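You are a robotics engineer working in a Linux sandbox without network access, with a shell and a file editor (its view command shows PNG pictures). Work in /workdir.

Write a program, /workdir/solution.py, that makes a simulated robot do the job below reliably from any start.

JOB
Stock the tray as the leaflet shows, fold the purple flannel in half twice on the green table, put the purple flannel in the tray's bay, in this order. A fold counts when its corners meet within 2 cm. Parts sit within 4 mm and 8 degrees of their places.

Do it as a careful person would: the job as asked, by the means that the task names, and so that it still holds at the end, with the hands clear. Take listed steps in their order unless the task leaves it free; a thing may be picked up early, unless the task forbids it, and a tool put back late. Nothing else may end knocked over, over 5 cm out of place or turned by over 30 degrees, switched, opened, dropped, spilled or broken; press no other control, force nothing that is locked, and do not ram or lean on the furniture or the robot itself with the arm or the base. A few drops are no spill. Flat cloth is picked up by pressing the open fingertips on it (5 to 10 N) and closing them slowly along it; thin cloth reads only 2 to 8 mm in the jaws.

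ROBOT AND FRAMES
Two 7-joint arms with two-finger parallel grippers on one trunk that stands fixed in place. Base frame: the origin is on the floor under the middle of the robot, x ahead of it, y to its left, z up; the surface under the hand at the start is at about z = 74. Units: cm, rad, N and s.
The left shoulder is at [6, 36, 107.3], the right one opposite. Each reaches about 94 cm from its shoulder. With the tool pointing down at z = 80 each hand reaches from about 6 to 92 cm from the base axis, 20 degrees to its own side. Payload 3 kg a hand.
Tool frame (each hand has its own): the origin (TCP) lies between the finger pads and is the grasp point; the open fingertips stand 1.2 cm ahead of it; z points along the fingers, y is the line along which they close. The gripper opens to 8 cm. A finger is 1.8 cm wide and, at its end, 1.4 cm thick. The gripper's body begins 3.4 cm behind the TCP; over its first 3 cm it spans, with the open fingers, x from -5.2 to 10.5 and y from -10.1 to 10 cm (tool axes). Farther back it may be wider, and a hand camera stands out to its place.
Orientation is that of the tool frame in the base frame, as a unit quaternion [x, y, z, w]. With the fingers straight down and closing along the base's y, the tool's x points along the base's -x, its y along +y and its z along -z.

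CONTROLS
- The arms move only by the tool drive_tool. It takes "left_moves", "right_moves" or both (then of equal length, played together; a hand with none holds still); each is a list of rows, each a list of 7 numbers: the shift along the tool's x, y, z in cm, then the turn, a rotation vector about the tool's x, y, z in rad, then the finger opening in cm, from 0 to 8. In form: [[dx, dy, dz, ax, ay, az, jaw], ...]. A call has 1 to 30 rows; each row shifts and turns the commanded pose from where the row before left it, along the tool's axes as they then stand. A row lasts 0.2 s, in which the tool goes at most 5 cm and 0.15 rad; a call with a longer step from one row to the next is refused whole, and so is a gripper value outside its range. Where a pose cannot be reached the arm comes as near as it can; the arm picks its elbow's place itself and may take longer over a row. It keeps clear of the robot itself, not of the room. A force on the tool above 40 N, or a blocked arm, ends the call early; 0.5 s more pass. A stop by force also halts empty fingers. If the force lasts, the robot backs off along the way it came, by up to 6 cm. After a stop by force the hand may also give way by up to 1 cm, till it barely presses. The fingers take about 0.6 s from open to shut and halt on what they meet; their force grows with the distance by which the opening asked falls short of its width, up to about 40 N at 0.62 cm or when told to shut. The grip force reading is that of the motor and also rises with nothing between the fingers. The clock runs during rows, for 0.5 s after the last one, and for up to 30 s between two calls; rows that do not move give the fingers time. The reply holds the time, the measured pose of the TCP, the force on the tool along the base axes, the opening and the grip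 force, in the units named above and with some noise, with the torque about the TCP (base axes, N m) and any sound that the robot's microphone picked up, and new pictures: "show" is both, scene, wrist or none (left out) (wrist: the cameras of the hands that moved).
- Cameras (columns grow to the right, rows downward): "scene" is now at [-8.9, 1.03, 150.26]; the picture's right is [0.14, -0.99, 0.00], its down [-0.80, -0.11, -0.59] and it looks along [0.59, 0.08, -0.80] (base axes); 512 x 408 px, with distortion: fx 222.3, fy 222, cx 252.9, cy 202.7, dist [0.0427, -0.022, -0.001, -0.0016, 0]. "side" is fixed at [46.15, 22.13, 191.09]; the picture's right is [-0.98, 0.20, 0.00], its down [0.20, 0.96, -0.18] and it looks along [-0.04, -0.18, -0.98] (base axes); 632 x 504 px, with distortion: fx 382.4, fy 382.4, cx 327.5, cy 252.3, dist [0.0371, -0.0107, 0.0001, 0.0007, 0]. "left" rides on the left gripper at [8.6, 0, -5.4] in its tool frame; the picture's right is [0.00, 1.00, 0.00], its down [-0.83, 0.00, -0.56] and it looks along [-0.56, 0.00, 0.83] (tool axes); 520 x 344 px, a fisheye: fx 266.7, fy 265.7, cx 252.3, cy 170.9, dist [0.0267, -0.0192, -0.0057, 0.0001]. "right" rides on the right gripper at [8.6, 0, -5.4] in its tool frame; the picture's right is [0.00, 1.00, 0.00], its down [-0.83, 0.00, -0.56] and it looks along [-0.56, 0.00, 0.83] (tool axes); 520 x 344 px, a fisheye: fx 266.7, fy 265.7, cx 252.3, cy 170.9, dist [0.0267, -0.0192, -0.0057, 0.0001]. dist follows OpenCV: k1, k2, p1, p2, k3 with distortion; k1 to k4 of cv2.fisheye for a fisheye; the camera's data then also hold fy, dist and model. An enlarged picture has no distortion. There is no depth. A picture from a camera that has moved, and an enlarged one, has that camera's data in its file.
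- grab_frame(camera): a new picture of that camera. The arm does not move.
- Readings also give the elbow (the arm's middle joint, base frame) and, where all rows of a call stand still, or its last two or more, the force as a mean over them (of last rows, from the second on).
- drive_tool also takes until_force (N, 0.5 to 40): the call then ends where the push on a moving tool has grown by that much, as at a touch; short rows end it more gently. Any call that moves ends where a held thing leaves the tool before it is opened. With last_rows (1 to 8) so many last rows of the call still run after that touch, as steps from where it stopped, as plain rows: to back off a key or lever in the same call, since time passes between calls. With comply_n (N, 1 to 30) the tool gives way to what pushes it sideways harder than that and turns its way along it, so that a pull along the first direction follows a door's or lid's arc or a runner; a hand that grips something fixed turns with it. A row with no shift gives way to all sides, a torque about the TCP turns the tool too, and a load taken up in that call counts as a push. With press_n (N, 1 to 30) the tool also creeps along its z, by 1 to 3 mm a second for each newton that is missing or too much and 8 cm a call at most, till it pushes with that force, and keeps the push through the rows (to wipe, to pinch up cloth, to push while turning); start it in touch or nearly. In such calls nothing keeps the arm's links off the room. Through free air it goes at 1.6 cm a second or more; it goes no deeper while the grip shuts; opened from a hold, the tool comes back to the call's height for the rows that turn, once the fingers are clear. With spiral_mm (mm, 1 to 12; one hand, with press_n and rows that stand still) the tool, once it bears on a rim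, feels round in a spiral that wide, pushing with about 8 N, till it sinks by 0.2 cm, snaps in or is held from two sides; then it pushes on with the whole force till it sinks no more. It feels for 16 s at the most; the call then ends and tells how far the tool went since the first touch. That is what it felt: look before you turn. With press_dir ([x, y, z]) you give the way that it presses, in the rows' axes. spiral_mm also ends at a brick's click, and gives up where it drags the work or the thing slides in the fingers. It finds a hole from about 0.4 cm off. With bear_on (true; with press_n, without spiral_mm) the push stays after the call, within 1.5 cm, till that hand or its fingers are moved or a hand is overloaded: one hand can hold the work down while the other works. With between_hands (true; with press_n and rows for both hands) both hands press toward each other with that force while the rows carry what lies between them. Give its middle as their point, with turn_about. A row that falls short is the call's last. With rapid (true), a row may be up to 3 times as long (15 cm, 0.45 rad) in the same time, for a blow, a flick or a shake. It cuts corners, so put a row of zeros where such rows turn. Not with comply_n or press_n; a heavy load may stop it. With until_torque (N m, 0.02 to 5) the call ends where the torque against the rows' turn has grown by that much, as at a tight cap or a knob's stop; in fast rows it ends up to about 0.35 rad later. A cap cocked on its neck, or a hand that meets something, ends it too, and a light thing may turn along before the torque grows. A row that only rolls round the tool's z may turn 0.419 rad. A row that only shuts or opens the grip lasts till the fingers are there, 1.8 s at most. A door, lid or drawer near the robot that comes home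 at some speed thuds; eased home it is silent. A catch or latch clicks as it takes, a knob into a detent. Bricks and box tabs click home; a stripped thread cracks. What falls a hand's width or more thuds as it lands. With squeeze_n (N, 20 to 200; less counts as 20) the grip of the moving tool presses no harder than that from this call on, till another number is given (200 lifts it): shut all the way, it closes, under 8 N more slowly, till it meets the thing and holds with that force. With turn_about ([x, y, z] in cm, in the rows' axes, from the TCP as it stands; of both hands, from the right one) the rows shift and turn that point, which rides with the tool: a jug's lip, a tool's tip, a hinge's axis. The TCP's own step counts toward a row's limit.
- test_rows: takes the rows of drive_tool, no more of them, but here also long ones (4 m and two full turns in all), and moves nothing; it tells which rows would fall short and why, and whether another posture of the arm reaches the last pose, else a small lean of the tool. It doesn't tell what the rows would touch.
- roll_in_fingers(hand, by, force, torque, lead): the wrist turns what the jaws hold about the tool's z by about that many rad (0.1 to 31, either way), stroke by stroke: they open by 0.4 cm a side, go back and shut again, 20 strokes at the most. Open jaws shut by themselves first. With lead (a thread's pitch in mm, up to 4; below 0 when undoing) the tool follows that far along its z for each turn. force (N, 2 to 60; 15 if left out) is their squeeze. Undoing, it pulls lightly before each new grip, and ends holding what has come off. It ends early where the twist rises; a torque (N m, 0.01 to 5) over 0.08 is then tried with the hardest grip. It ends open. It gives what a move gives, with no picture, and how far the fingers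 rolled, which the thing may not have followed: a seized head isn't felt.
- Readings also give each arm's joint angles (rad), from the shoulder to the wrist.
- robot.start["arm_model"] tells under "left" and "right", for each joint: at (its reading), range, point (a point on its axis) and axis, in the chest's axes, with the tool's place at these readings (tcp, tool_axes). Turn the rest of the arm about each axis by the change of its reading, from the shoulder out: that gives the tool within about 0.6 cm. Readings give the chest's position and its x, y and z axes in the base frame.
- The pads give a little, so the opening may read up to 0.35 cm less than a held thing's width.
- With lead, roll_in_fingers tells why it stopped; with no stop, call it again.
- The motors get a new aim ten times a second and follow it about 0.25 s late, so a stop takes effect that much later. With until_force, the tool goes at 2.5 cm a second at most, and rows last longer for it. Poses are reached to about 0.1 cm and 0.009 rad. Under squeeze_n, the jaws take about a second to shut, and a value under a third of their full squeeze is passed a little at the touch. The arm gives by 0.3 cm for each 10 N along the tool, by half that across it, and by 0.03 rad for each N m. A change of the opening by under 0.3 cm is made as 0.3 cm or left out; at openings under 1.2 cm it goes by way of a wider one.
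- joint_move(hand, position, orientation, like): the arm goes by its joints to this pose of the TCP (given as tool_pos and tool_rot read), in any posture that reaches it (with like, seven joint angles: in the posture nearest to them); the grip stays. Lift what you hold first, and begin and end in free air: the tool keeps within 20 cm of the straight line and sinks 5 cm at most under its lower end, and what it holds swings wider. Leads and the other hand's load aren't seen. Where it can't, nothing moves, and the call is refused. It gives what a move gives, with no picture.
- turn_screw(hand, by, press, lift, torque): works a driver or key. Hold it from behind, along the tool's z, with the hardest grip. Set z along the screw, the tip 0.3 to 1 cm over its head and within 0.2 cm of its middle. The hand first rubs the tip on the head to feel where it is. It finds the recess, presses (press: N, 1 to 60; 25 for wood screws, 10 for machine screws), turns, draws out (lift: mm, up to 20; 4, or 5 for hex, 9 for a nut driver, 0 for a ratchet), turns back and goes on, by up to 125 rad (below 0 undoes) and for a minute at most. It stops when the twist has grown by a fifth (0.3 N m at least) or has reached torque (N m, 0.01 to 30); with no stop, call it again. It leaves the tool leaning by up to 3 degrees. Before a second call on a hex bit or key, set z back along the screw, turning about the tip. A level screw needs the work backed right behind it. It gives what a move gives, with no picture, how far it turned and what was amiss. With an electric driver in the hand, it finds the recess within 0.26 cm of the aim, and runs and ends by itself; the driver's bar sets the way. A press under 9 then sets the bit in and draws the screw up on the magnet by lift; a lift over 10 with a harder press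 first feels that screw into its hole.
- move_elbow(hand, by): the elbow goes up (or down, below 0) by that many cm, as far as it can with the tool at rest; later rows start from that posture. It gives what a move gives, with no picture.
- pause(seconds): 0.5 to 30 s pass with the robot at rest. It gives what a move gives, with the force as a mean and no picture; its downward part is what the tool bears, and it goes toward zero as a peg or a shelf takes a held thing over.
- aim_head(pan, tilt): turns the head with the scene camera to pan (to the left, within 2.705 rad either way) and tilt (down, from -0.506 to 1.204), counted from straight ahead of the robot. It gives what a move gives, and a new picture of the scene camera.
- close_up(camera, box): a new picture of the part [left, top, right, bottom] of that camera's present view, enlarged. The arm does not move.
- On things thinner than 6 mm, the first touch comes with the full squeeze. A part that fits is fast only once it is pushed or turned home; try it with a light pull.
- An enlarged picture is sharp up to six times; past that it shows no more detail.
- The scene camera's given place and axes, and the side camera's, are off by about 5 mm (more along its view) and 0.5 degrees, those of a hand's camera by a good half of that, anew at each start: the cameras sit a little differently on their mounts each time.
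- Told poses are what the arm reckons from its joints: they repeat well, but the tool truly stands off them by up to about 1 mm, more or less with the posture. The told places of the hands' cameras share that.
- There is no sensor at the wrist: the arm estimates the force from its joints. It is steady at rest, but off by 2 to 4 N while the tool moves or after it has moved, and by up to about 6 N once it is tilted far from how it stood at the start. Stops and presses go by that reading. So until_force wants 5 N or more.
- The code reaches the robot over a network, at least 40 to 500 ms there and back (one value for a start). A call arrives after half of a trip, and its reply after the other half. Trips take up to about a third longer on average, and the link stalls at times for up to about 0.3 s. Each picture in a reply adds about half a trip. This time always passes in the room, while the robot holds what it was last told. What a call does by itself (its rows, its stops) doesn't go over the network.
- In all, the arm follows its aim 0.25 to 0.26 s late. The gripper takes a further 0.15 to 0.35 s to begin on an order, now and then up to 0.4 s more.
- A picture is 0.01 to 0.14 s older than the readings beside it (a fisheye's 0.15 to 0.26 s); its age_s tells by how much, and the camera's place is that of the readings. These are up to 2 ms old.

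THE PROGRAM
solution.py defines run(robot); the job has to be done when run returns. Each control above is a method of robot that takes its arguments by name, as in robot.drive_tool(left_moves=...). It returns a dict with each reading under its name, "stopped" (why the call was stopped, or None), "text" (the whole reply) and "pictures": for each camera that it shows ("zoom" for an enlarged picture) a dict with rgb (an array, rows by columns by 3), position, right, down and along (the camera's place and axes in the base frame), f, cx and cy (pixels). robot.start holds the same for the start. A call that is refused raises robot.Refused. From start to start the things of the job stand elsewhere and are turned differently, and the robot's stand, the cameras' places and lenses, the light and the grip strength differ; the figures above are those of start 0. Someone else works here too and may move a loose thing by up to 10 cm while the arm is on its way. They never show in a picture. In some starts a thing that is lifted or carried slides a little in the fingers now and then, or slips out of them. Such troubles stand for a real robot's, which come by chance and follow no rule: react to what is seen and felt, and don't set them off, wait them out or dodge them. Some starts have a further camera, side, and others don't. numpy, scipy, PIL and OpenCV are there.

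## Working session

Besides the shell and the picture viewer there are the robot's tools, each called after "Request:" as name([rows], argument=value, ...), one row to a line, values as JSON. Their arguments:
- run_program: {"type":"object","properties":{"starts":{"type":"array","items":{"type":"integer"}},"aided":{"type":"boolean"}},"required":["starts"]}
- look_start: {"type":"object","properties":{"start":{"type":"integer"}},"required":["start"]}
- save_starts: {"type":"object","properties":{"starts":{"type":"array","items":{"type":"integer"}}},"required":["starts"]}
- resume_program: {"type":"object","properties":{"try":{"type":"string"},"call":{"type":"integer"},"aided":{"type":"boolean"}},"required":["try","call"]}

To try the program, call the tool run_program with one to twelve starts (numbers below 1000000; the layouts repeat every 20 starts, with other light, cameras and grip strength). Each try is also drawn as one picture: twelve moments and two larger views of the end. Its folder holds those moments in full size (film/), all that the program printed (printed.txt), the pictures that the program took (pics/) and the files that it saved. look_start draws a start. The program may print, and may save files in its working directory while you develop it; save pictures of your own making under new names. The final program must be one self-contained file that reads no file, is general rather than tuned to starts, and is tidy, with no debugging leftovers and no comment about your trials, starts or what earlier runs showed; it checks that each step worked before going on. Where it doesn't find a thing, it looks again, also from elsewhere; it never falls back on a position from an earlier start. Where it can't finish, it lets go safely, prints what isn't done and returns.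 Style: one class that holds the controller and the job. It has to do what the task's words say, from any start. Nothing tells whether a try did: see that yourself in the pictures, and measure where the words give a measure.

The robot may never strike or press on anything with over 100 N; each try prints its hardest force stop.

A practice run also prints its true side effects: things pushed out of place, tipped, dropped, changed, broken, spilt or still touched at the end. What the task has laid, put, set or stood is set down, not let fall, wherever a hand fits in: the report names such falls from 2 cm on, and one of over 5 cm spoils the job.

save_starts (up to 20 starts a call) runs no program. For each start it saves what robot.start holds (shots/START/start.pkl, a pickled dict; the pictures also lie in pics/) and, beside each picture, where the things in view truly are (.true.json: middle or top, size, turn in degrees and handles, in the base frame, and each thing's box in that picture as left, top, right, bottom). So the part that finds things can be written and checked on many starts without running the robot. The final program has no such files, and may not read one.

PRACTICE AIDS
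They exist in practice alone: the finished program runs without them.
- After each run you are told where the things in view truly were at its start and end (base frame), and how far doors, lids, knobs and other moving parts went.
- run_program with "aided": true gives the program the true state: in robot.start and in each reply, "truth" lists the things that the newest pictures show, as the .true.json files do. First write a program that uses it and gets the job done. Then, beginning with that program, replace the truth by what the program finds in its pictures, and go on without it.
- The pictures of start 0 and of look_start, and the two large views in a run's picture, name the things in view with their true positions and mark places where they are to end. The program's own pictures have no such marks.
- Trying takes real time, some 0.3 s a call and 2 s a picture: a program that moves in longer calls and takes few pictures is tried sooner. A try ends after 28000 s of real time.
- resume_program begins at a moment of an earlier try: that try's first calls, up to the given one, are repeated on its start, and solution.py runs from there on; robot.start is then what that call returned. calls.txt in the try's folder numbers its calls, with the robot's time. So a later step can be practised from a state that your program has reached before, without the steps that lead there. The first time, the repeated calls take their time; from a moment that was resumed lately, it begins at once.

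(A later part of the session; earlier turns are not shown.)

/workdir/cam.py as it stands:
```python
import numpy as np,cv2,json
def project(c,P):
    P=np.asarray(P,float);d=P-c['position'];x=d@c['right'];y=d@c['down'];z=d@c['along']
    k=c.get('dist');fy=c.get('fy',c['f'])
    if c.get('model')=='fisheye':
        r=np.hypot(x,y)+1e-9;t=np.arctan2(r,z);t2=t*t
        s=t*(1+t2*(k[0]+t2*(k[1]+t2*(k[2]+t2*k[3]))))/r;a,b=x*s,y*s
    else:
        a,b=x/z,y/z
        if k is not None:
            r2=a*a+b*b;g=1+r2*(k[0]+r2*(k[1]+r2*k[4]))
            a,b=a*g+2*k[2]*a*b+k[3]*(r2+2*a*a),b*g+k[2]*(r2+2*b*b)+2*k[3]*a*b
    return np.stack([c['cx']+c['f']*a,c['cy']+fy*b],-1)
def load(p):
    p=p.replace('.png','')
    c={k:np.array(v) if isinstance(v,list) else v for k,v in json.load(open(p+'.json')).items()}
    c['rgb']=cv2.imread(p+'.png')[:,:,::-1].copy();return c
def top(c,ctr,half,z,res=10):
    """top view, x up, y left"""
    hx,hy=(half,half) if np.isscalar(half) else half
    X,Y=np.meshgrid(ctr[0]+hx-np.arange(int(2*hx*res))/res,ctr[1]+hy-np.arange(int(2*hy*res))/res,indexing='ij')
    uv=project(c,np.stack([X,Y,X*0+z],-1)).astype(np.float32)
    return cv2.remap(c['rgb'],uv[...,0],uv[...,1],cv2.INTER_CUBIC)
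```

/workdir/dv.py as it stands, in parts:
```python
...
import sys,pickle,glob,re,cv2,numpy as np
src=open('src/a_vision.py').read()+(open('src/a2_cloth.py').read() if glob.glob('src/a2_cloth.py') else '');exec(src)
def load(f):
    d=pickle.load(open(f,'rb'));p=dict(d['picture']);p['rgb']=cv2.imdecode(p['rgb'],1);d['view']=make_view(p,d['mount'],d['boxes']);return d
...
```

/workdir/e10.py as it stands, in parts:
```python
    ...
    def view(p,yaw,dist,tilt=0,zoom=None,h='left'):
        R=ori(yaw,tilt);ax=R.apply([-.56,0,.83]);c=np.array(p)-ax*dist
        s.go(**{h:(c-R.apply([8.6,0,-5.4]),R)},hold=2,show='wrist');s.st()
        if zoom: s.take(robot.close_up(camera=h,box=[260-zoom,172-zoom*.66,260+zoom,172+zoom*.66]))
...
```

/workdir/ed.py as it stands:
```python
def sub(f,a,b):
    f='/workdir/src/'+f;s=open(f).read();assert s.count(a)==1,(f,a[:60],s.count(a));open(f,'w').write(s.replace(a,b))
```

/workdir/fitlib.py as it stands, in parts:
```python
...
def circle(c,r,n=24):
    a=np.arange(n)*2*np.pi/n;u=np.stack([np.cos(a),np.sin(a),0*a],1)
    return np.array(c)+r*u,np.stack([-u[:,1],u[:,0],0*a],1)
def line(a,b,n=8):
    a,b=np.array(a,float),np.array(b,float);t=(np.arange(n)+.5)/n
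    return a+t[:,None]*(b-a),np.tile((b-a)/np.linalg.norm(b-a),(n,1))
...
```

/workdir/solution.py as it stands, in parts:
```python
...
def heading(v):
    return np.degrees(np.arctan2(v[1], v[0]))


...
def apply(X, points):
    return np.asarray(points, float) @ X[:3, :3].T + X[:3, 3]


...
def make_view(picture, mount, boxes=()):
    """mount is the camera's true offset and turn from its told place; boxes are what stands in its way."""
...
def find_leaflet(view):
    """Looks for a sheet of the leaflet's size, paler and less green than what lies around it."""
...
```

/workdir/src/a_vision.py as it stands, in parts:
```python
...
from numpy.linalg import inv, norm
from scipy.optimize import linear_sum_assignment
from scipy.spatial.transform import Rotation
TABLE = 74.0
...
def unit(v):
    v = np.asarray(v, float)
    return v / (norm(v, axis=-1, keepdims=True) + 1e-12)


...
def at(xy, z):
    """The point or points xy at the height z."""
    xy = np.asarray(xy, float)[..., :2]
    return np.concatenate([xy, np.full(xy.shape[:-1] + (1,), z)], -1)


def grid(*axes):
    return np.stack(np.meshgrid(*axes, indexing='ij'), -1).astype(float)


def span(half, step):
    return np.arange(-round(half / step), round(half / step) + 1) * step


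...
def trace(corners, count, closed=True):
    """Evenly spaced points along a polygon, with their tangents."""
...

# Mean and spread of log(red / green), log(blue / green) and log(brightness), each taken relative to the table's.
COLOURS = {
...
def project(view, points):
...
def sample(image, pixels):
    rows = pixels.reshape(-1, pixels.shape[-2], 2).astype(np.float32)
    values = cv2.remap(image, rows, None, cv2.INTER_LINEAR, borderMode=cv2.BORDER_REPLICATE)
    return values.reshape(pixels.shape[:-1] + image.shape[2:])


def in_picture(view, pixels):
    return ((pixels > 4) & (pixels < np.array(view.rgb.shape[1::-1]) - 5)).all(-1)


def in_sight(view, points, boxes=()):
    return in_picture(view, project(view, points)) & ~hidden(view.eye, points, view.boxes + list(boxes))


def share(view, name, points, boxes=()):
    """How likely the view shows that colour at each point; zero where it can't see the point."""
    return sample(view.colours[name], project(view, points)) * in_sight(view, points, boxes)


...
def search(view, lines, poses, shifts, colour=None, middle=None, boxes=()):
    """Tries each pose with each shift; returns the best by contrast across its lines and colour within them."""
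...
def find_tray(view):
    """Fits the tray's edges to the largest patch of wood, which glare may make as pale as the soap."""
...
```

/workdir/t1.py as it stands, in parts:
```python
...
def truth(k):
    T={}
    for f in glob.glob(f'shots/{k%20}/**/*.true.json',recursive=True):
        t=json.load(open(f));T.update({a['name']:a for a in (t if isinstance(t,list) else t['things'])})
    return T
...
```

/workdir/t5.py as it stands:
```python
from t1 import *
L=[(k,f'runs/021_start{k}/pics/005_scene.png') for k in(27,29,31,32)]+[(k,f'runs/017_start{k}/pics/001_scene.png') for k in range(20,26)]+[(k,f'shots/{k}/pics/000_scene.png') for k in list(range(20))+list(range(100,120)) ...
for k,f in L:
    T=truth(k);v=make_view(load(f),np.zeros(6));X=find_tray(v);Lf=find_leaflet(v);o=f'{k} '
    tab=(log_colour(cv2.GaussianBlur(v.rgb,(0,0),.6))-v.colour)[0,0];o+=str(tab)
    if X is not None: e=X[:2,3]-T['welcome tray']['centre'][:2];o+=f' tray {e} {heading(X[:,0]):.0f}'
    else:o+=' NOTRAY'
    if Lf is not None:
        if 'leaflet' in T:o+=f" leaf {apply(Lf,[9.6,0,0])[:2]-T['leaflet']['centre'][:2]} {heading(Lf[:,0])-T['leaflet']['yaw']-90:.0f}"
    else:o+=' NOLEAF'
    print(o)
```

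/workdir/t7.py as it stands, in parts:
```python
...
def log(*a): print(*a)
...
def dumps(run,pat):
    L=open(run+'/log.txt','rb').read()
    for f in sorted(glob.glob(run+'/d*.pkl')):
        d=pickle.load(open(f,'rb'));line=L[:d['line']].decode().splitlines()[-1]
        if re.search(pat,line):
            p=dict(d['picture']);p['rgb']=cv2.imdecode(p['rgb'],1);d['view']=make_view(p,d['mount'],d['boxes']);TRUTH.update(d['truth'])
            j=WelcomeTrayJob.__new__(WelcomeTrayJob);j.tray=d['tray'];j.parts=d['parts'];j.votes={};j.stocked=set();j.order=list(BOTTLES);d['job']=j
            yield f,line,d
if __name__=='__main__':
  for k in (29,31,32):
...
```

View /workdir/v/a.png

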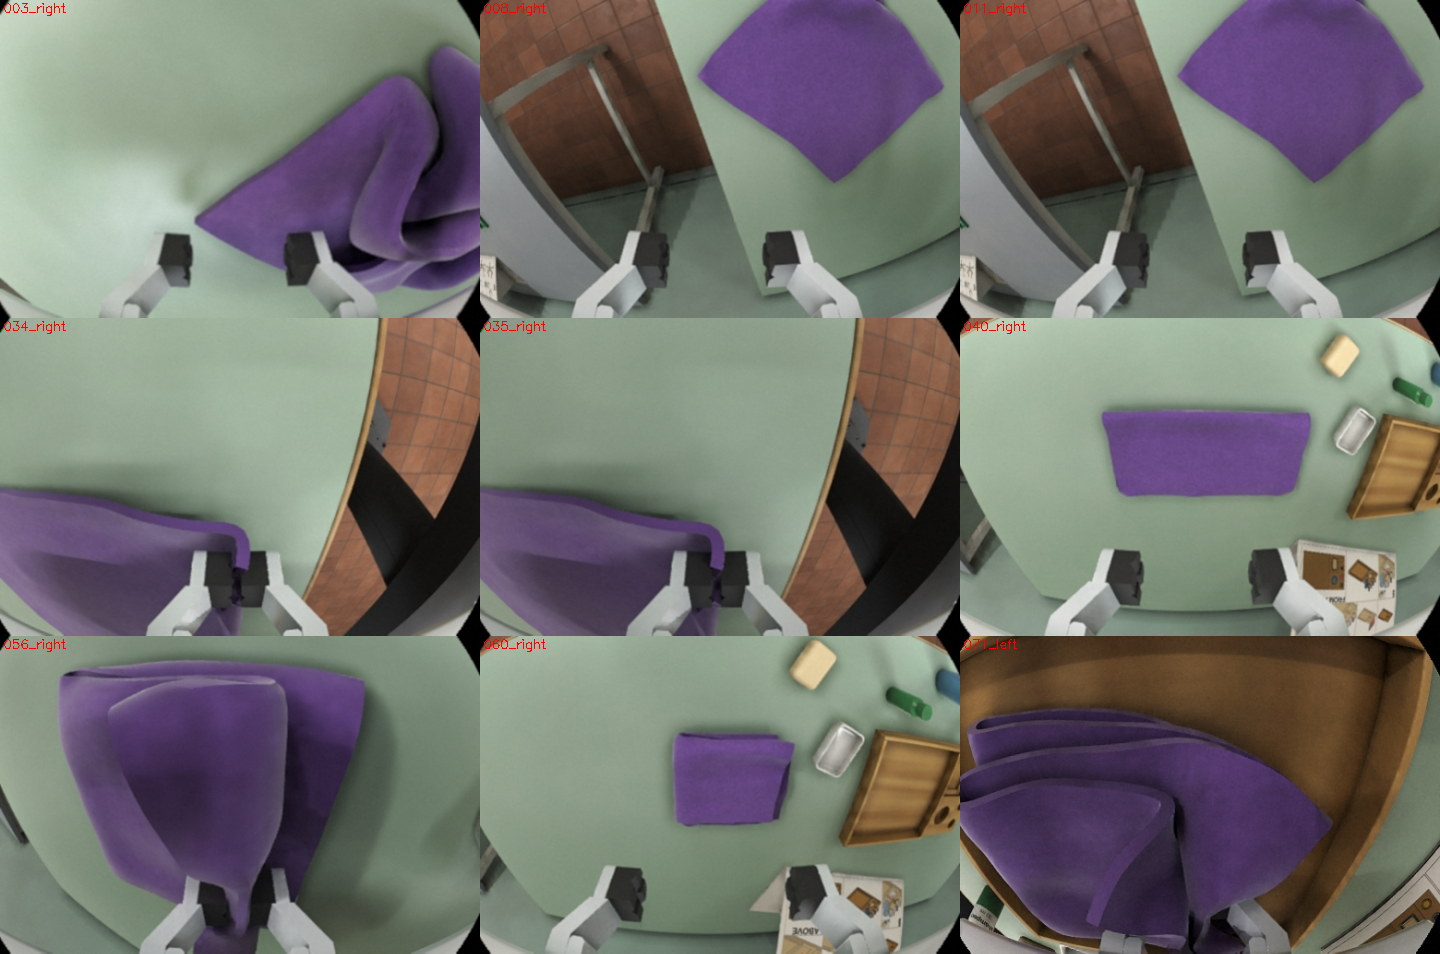

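```bash
cd /workdir; cat > t8.py <<'EOF'
from t1 import *
for k in range(20):
    T=truth(k);tr=np.array(T['welcome tray']['centre'][:2]);v=make_view(load(f'shots/{k}/pics/000_scene.png'),np.zeros(6));Lf=find_leaflet(v)
    f=T['purple flannel'];c=np.array(f['own_corners'][1]);m=np.array(f['centre'])
    print(k,tr,'leaf right foot rel',(apply(Lf,(0,-21,0))[:2]-tr).round(0),'c1',c,'dir %.0f'%heading(c-m),'to front %.0f right %.0f'%(c[0]-tr[0]+26,c[1]-tr[1]+101))
EOF
python3 t8.py; cat runs/006_start6/solution.py | sed -n '/^def run/,$p' | head -30
```

```text
0 [55.4 17. ] leaf right foot rel [15. -6.] c1 [ 48.  -47.5  74.4] dir -103 to front 19 right 36
1 [70.4 27. ] leaf right foot rel [ 24. -28.] c1 [ 63.4 -34.2  74.4] dir -135 to front 19 right 40
2 [60.4 27. ] leaf right foot rel [ 20. -12.] c1 [ 51.4 -34.   74.4] dir -151 to front 17 right 40
3 [55.4 32. ] leaf right foot rel [ 25. -17.] c1 [ 49.3 -35.6  75.9] dir -128 to front 20 right 33
4 [55.4 32. ] leaf right foot rel [ 30. -32.] c1 [ 44.3 -35.5  74.4] dir -118 to front 15 right 34
5 [55.4 22. ] leaf right foot rel [ 19. -28.] c1 [ 37.  -44.   74.4] dir -138 to front 8 right 35
6 [60.4 32. ] leaf right foot rel [ 18. -27.] c1 [ 51.  -42.8  74.4] dir -106 to front 17 right 26
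7 [60.4 27. ] leaf right foot rel [ 24. -21.] c1 [ 47.  -37.5  74.4] dir -142 to front 13 right 36
8 [60.4 17. ] leaf right foot rel [ 24. -13.] c1 [ 41.1 -44.6  74.4] dir -151 to front 7 right 39
9 [65.4 22. ] leaf right foot rel [ 20. -22.] c1 [ 51.1 -43.1  74.4] dir -140 to front 12 right 36
10 [60.4 27. ] leaf right foot rel [28. -7.] c1 [ 53.1 -46.2  74.4] dir -130 to front 19 right 28
11 [65.4 17. ] leaf right foot rel [ 22. -25.] c1 [ 50.5 -51.3  74.4] dir -145 to front 11 right 33
12 [60.4 17. ] leaf right foot rel [ 20. -30.] c1 [ 57.9 -48.5  74.4] dir -121 to front 24 right 36
13 [50.4 22. ] leaf right foot rel [ 24. -15.] c1 [ 39.  -42.8  74.4] dir -140 to front 15 right 36
14 [60.4 17. ] leaf right foot rel [ 20. -27.] c1 [ 47.2 -46.8  74.4] dir -142 to front 13 right 37
15 [55.4 12. ] leaf right foot rel [ 19. -20.] c1 [ 38.5 -48.8  74.4] dir -150 to front 9 right 40
16 [50.4 27. ] leaf right foot rel [15. -8.] c1 [ 39.2 -31.8  74.4] dir -139 to front 15 right 42
17 [60.4 22. ] leaf right foot rel [ 26. -20.] c1 [ 48.2 -45.4  74.4] dir -109 to front 14 right 34
18 [55.4 27. ] leaf right foot rel [ 13. -22.] c1 [ 50.5 -45.6  74.4] dir -107 to front 21 right 28
19 [60.4 22. ] leaf right foot rel [ 26. -21.] c1 [ 51.7 -50.6  74.4] dir -118 to front 17 right 28
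def run(robot):
    s=Dev(robot)
    s.go(left=([40,40,108],DOWN,8),right=([45,-55,105],DOWN,8))
    s.take(robot.aim_head(pan=-0.3,tilt=0.85))
    C=s.fl()[:,:2];m=np.array(s.T['purple flannel']['centre'])[:2]
    d=unit(m-C[1]);g=C[1]+d*1.5
    grab(s,{'right':(g,wrap(ang(d)-90,0,180))})
    e=np.array([g[0]-3,max(g[1]-26,-66)])
    s.go(right=[(P(g,77),),(P(e,77),)],step=2,hold=1);s.st('drag')
    s.go(right=[(None,None,4),(P(e,76.9),),(P(e,77),),(P(e,100),)],show='wrist');C=s.fl()[:,:2];m=np.array(s.T['purple flannel']['centre'])[:2]
    d=unit(m-C[2]);g=C[2]+d*1.5
    y=wrap(ang(d)-90,0,180)
    grab(s,{'right':(g,y)})
    e=np.array([66,-5]);y2=y+wrap(ang(g-e)-ang(d))*.7
    s.go(right=[(P(g,77),),(P(g-d*5,77),),(P(e,77),ori(y2))],step=2,hold=1);s.st('drag')
    s.go(right=[(None,None,4),(P(e,76.9),),(P(e,77),),(P(e,100),),([50,-55,105],DOWN)],show='both');C=s.fl()[:,:2]
    s.zoom([55,-25,74],180)
    t=unit(C[1]-C[2]);n=np.array([-t[1],t[0]]);n*=np.sign(n@(C.mean(0)-C[1]))
    G={'left':(C[2]+t*1.3+n*1.3,ang(t)),'right':(C[1]-t*1.3+n*1.3,ang(-t))}
    log(G)
    grab(s,G)
    w=np.linalg.norm(G['left'][0]-G['right'][0])
    s.go(left=(P(G['left'][0],80),),right=(P(G['right'][0],80),),step=2)
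    s.go(left=([62,-3,107],ori(-90)),right=([62,-3-w,107],ori(90)),step=2.5,hold=4,show='both');s.st('hang');s.fl()
    s.zoom([62,-15,92],160)
```

```bash
cd /workdir
cat > src/a2_cloth.py <<'EOF'


def find_table(view):
    """The x of the table's front edge and the y of its right edge."""
    points = at(grid(np.arange(10, 90, 0.5), np.arange(-120, 0, 0.5)), TABLE)
    top = np.uint8(share(view, 'table', points) + share(view, 'flannel', points) > 0.5)
    top = cv2.morphologyEx(top, cv2.MORPH_OPEN, np.ones((7, 7), np.uint8))
    front = int(np.median(top[:, 130:].argmax(0)))
    right = int(np.percentile(top[front + 6:front + 60].argmax(1), 30))
    return points[front, right, :2]


def flannel_outline(view, z=TABLE + 0.3):
    """The flannel's silhouette on the level z, as points OUTLINE_STEP apart and whether each is a true edge."""
    def largest_patch(xs, ys):
        points = at(grid(xs, ys), z)
        pixels = project(view, points)
        purple = np.uint8(sample(view.colours['flannel'], pixels) * in_picture(view, pixels) > 0.5)
        purple = cv2.morphologyEx(purple, cv2.MORPH_CLOSE, np.ones((3, 3), np.uint8))
        contours = cv2.findContours(purple, cv2.RETR_EXTERNAL, cv2.CHAIN_APPROX_NONE)[0]
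        contour = max(contours, key=cv2.contourArea, default=np.zeros((0, 1, 2), int))[:, 0]
        return points[contour[:, 1], contour[:, 0], :2]

    rough = largest_patch(np.arange(10, 110, 0.5), np.arange(-110, 70, 0.5))
    if len(rough) < 30:
        return None
    edge = largest_patch(*[np.arange(low - 1.5, high + 1.5, 0.08) for low, high in zip(rough.min(0), rough.max(0))])
    edge = gaussian_filter1d(edge, 2, axis=0, mode='wrap')
    area = cv2.contourArea(np.float32(edge), oriented=True)
    edge = edge[::1 if area > 0 else -1]
    points, tangents = trace(edge, int(cv2.arcLength(np.float32(edge), True) / OUTLINE_STEP))
    beside = at(points + 0.4 * tangents[:, ::-1] * (1, -1), z)
    return SimpleNamespace(points=points, seen=in_sight(view, beside), area=abs(area), middle=points.mean(0))


def line_through(points):
    """A point of the line that fits the points, its direction along them, and their largest distance from it."""
    middle = points.mean(0)
    way, across = np.linalg.svd(points - middle, full_matrices=False)[2]
    return middle, way * np.sign(way @ (points[-1] - points[0])), abs((points - middle) @ across).max()


def outline_corners(outline):
    """The outline's corners in its order. A corner of flat, single cloth has a flaw of about 1 or less."""
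    points, count = outline.points, len(outline.points)
    before, after = (unit(np.roll(points, way * round(2 / OUTLINE_STEP), axis=0) - points) for way in (1, -1))
    bend = ((before * after).sum(1) + 1) * (after[:, 0] * before[:, 1] > after[:, 1] * before[:, 0])
    corners = []
    for i in np.flatnonzero((bend > 0.35) & (bend == maximum_filter1d(bend, round(4 / OUTLINE_STEP), mode='wrap'))):
        sides = [(i + way * np.arange(round(0.7 / OUTLINE_STEP), round(5 / OUTLINE_STEP))) % count for way in (-1, 1)]
        sides = [side[np.logical_and.accumulate(outline.seen[side])] for side in sides]
        if min(map(len, sides)) * OUTLINE_STEP < 1.2:
            continue
        (a, u, wave_a), (b, v, wave_b) = (line_through(points[side]) for side in sides)
        angle = np.degrees(np.arccos(np.clip(u @ v, -1, 1)))
        if 35 < angle < 140:
            tip = a + u * np.linalg.solve(np.stack([u, -v], 1), b - a)[0]
            blunt = norm(points - tip, axis=1).min()
            corners.append(SimpleNamespace(
                index=i, tip=tip if blunt < 0.8 else points[i], square=tip, inward=unit(u + v), sides=(u, v),
                flaw=abs(angle - 90) / 15 + blunt / 0.5 + (wave_a + wave_b) / 0.5))
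    return corners


def flannel_edges(outline, corners):
    """Pairs of corners, best first, that a whole and fairly straight edge of the flannel joins."""
    pairs = []
    for a, b in itertools.permutations(corners, 2):
        length, chord = (b.index - a.index) % len(outline.points) * OUTLINE_STEP, norm(a.tip - b.tip)
        if abs(length - SIDE) < 2.5 and chord > 0.85 * SIDE and max(a.flaw, b.flaw) < 3.5:
            pairs.append((a.flaw + b.flaw + abs(length - SIDE) + (length - chord) / 2, a, b))
    return [pair[1:] for pair in sorted(pairs, key=lambda pair: pair[0])]
EOF
python3 - <<'EOF'
from ed import sub
sub('a_vision.py',"from scipy.optimize","from scipy.ndimage import gaussian_filter1d, maximum_filter1d\nfrom scipy.optimize")
sub('a_vision.py',"# Mean and spread of log","SIDE = 30.0\nOUTLINE_STEP = 0.2\n\n# Mean and spread of log")
EOF
cat > cv.py <<'EOF'
from dv import *
def show_cloth(v,C=None,size=50,px=9,centre=None,marks=()):
    o=flannel_outline(v)
    c=centre if centre is not None else o.middle if o is not None else v.eye[:2]
    xs=c[0]-span(size/2,1/px);ys=c[1]-span(size/2,1/px);P=project(v,at(grid(xs,ys),74.3));im=(sample(v.rgb,P)*in_picture(v,P)[...,None]).astype(np.uint8)
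    im=np.uint8(255*(im/255.)**.7)
    q=lambda p:(int((ys[0]-p[1])*px),int((xs[0]-p[0])*px))
    if o is not None:
        for p,s in zip(o.points[::2],o.seen[::2]): im[np.clip(q(p)[1],0,len(im)-1),np.clip(q(p)[0],0,len(im)-1)]=(255,255,0) if s else (0,0,255)
        K=outline_corners(o)
        for k in K: cv2.line(im,q(k.tip),q(k.tip+3*k.inward),(255,0,0),1);cv2.putText(im,'%.1f'%k.flaw,q(k.tip-2.5*k.inward+(0,1.5)),0,.45,(200,0,0),1)
        for a,b in flannel_edges(o,K): cv2.line(im,q(a.tip),q(b.tip),(0,255,255),1)
    if C is not None:
        for i,p in enumerate(C): cv2.circle(im,q(p),3,(0,255,0),1);cv2.putText(im,str(i),q(np.array(p[:2])+(-.3,-.6)),0,.4,(0,255,0),1)
    for p in marks: cv2.drawMarker(im,q(p),(255,128,0),0,8)
    return im
def mont(out,cols,f='v/a.png'):
    while len(out)%cols: out.append(out[0]*0)
    cv2.imwrite(f,np.vstack([np.hstack(out[i:i+cols]) for i in range(0,len(out),cols)])[...,::-1])
if __name__=='__main__':
    # python3 cv.py regex cols size run...
    out=[];size=int(sys.argv[3]);cols=int(sys.argv[2])
    for run in sys.argv[4:]:
        L=open(run+'/log.txt','rb').read()
        for f in sorted(glob.glob(run+'/d*.pkl')):
            d=pickle.load(open(f,'rb'));line=L[:d['line']].decode().splitlines()[-1]
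            if d['name']=='cloth' and re.search(sys.argv[1],line+' '+f[-8:]) and len(out)<24:
                d=load(f);t=d['truth'].get('purple flannel');im=show_cloth(d['view'],t and t['own_corners'],size,1500//cols/size,d.get('centre'),d.get('marks',()))
                cv2.putText(im,run.split('start')[-1]+' '+f[-7:-4]+line[:22],(3,14),0,.45,(0,0,0),1);out.append(im)
    mont(out,cols)
EOF
cat > t9.py <<'EOF'
from cv import *
from cam import load as ld
import time
out=[]
for f in ['runs/004_start0/pics/003_right.png','runs/006_start6/pics/008_right.png','runs/006_start6/pics/016_right.png','runs/009_start6/pics/040_right.png','runs/010_start6/pics/060_right.png','runs/010_start6/pics/056_right.png']:
    v=make_view(ld(f),np.zeros(6));t=time.time();out.append(show_cloth(v));print(time.time()-t)
mont(out,3)
for k in (27,29,31,32):
    v=make_view(ld(f'runs/021_start{k}/pics/005_scene.png'),np.zeros(6));print(find_table(v)-find_tray(v)[:2,3])
EOF
python3 t9.py
```

```text
0.08064007759094238
0.0477290153503418
0.04361915588378906
0.03246808052062988
0.034245967864990234
0.04014229774475098
[ -25.18917637 -101.34765013]
[ -13.91499195 -103.60982921]
[ -25.21715126 -123.39827493]
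[ -26.0570844 -102.5064148]
```

View /workdir/v/a.png

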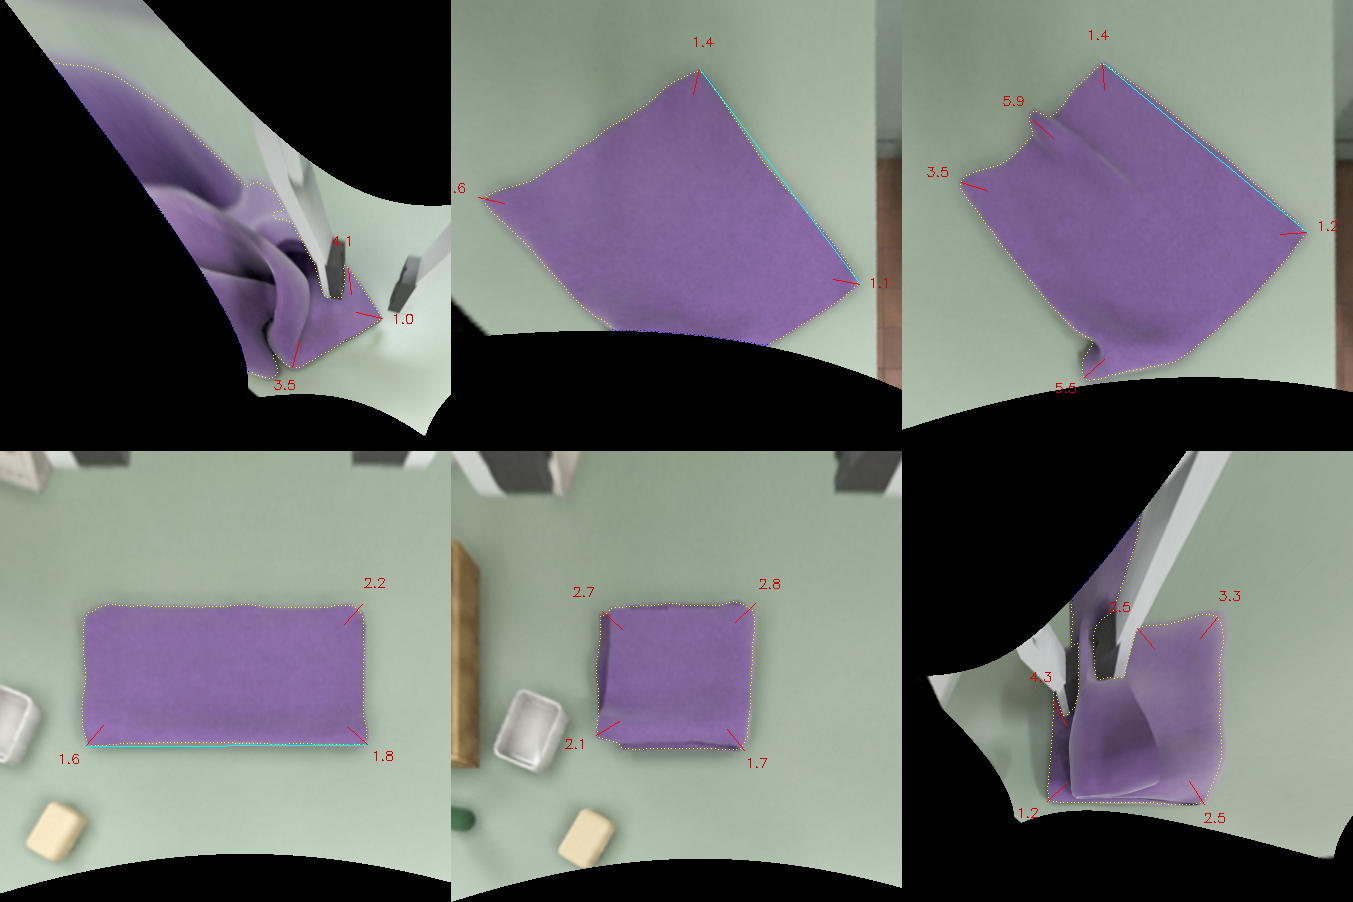

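```bash
cd /workdir; cat > t10.py <<'EOF'
from cv import *
from cam import load as ld
out=[]
for k in (29,31):
    v=make_view(ld(f'runs/021_start{k}/pics/005_scene.png'),np.zeros(6))
    P=at(grid(np.arange(120,10,-.4),np.arange(10,-120,-.4)),74)
    out+=[sample(v.rgb,project(v,P)),np.uint8(255*share(v,'table',P))[...,None].repeat(3,2)]
mont(out,4)
EOF
python3 t10.py
```

```text
(no output)
```

View /workdir/v/a.png

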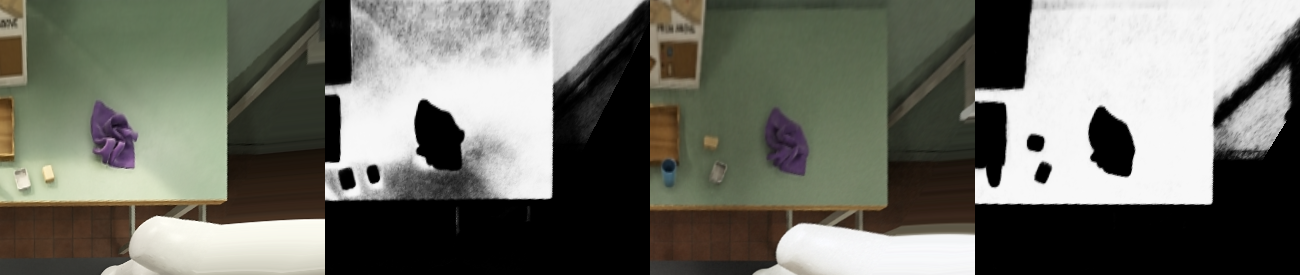

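```bash
cd /workdir; cat > p7.py <<'EOF'
from ed import sub
sub('a2_cloth.py',"share(view, 'flannel', points) > 0.5)\n    top","share(view, 'flannel', points) > 0.08)\n    top")
sub('a2_cloth.py',"int(np.median(top[:, 130:].argmax(0)))","int(np.percentile(top[:, 140:].argmax(0), 30))")
sub('a2_cloth.py',"int(np.percentile(top[front + 6:front + 60].argmax(1), 30))","int(np.median(top[front + 8:front + 34].argmax(1)))")
EOF
python3 p7.py; cat > t10.py <<'EOF'
from t1 import *
exec(open('src/a2_cloth.py').read())
L=[(k,f'runs/021_start{k}/pics/005_scene.png') for k in(27,29,31,32)]+[(k,f'runs/017_start{k}/pics/001_scene.png') for k in range(20,26)]+[(k,f'runs/016_start{k}/pics/002_scene.png') for k in(5,13,15)]+[(k,f'shots/{k}/pics/000_scene.png') for k in list(range(100,120))]
print([(k,*(find_table(make_view(load(f),np.zeros(6)))-truth(k)['welcome tray']['centre'][:2]).round().astype(int).tolist()) for k,f in L])
EOF
python3 t10.py
```

```text
[(27, -27, -102), (29, -25, -102), (31, -27, -102), (32, -25, -102), (20, -26, -101), (21, -27, -100), (22, -26, -102), (23, -26, -103), (24, -26, -103), (25, -25, -98), (5, -26, -98), (13, -26, -101), (15, -25, -95), (100, -27, -97), (101, -26, -103), (102, -26, -102), (103, -26, -102), (104, -27, -102), (105, -25, -96), (106, -26, -102), (107, -26, -102), (108, -25, -102), (109, -27, -103), (110, -27, -100), (111, -27, -101), (112, -26, -98), (113, -26, -100), (114, -26, -100), (115, -26, -98), (116, -26, -90), (117, -26, -94), (118, -25, -95), (119, -26, -102)]
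```

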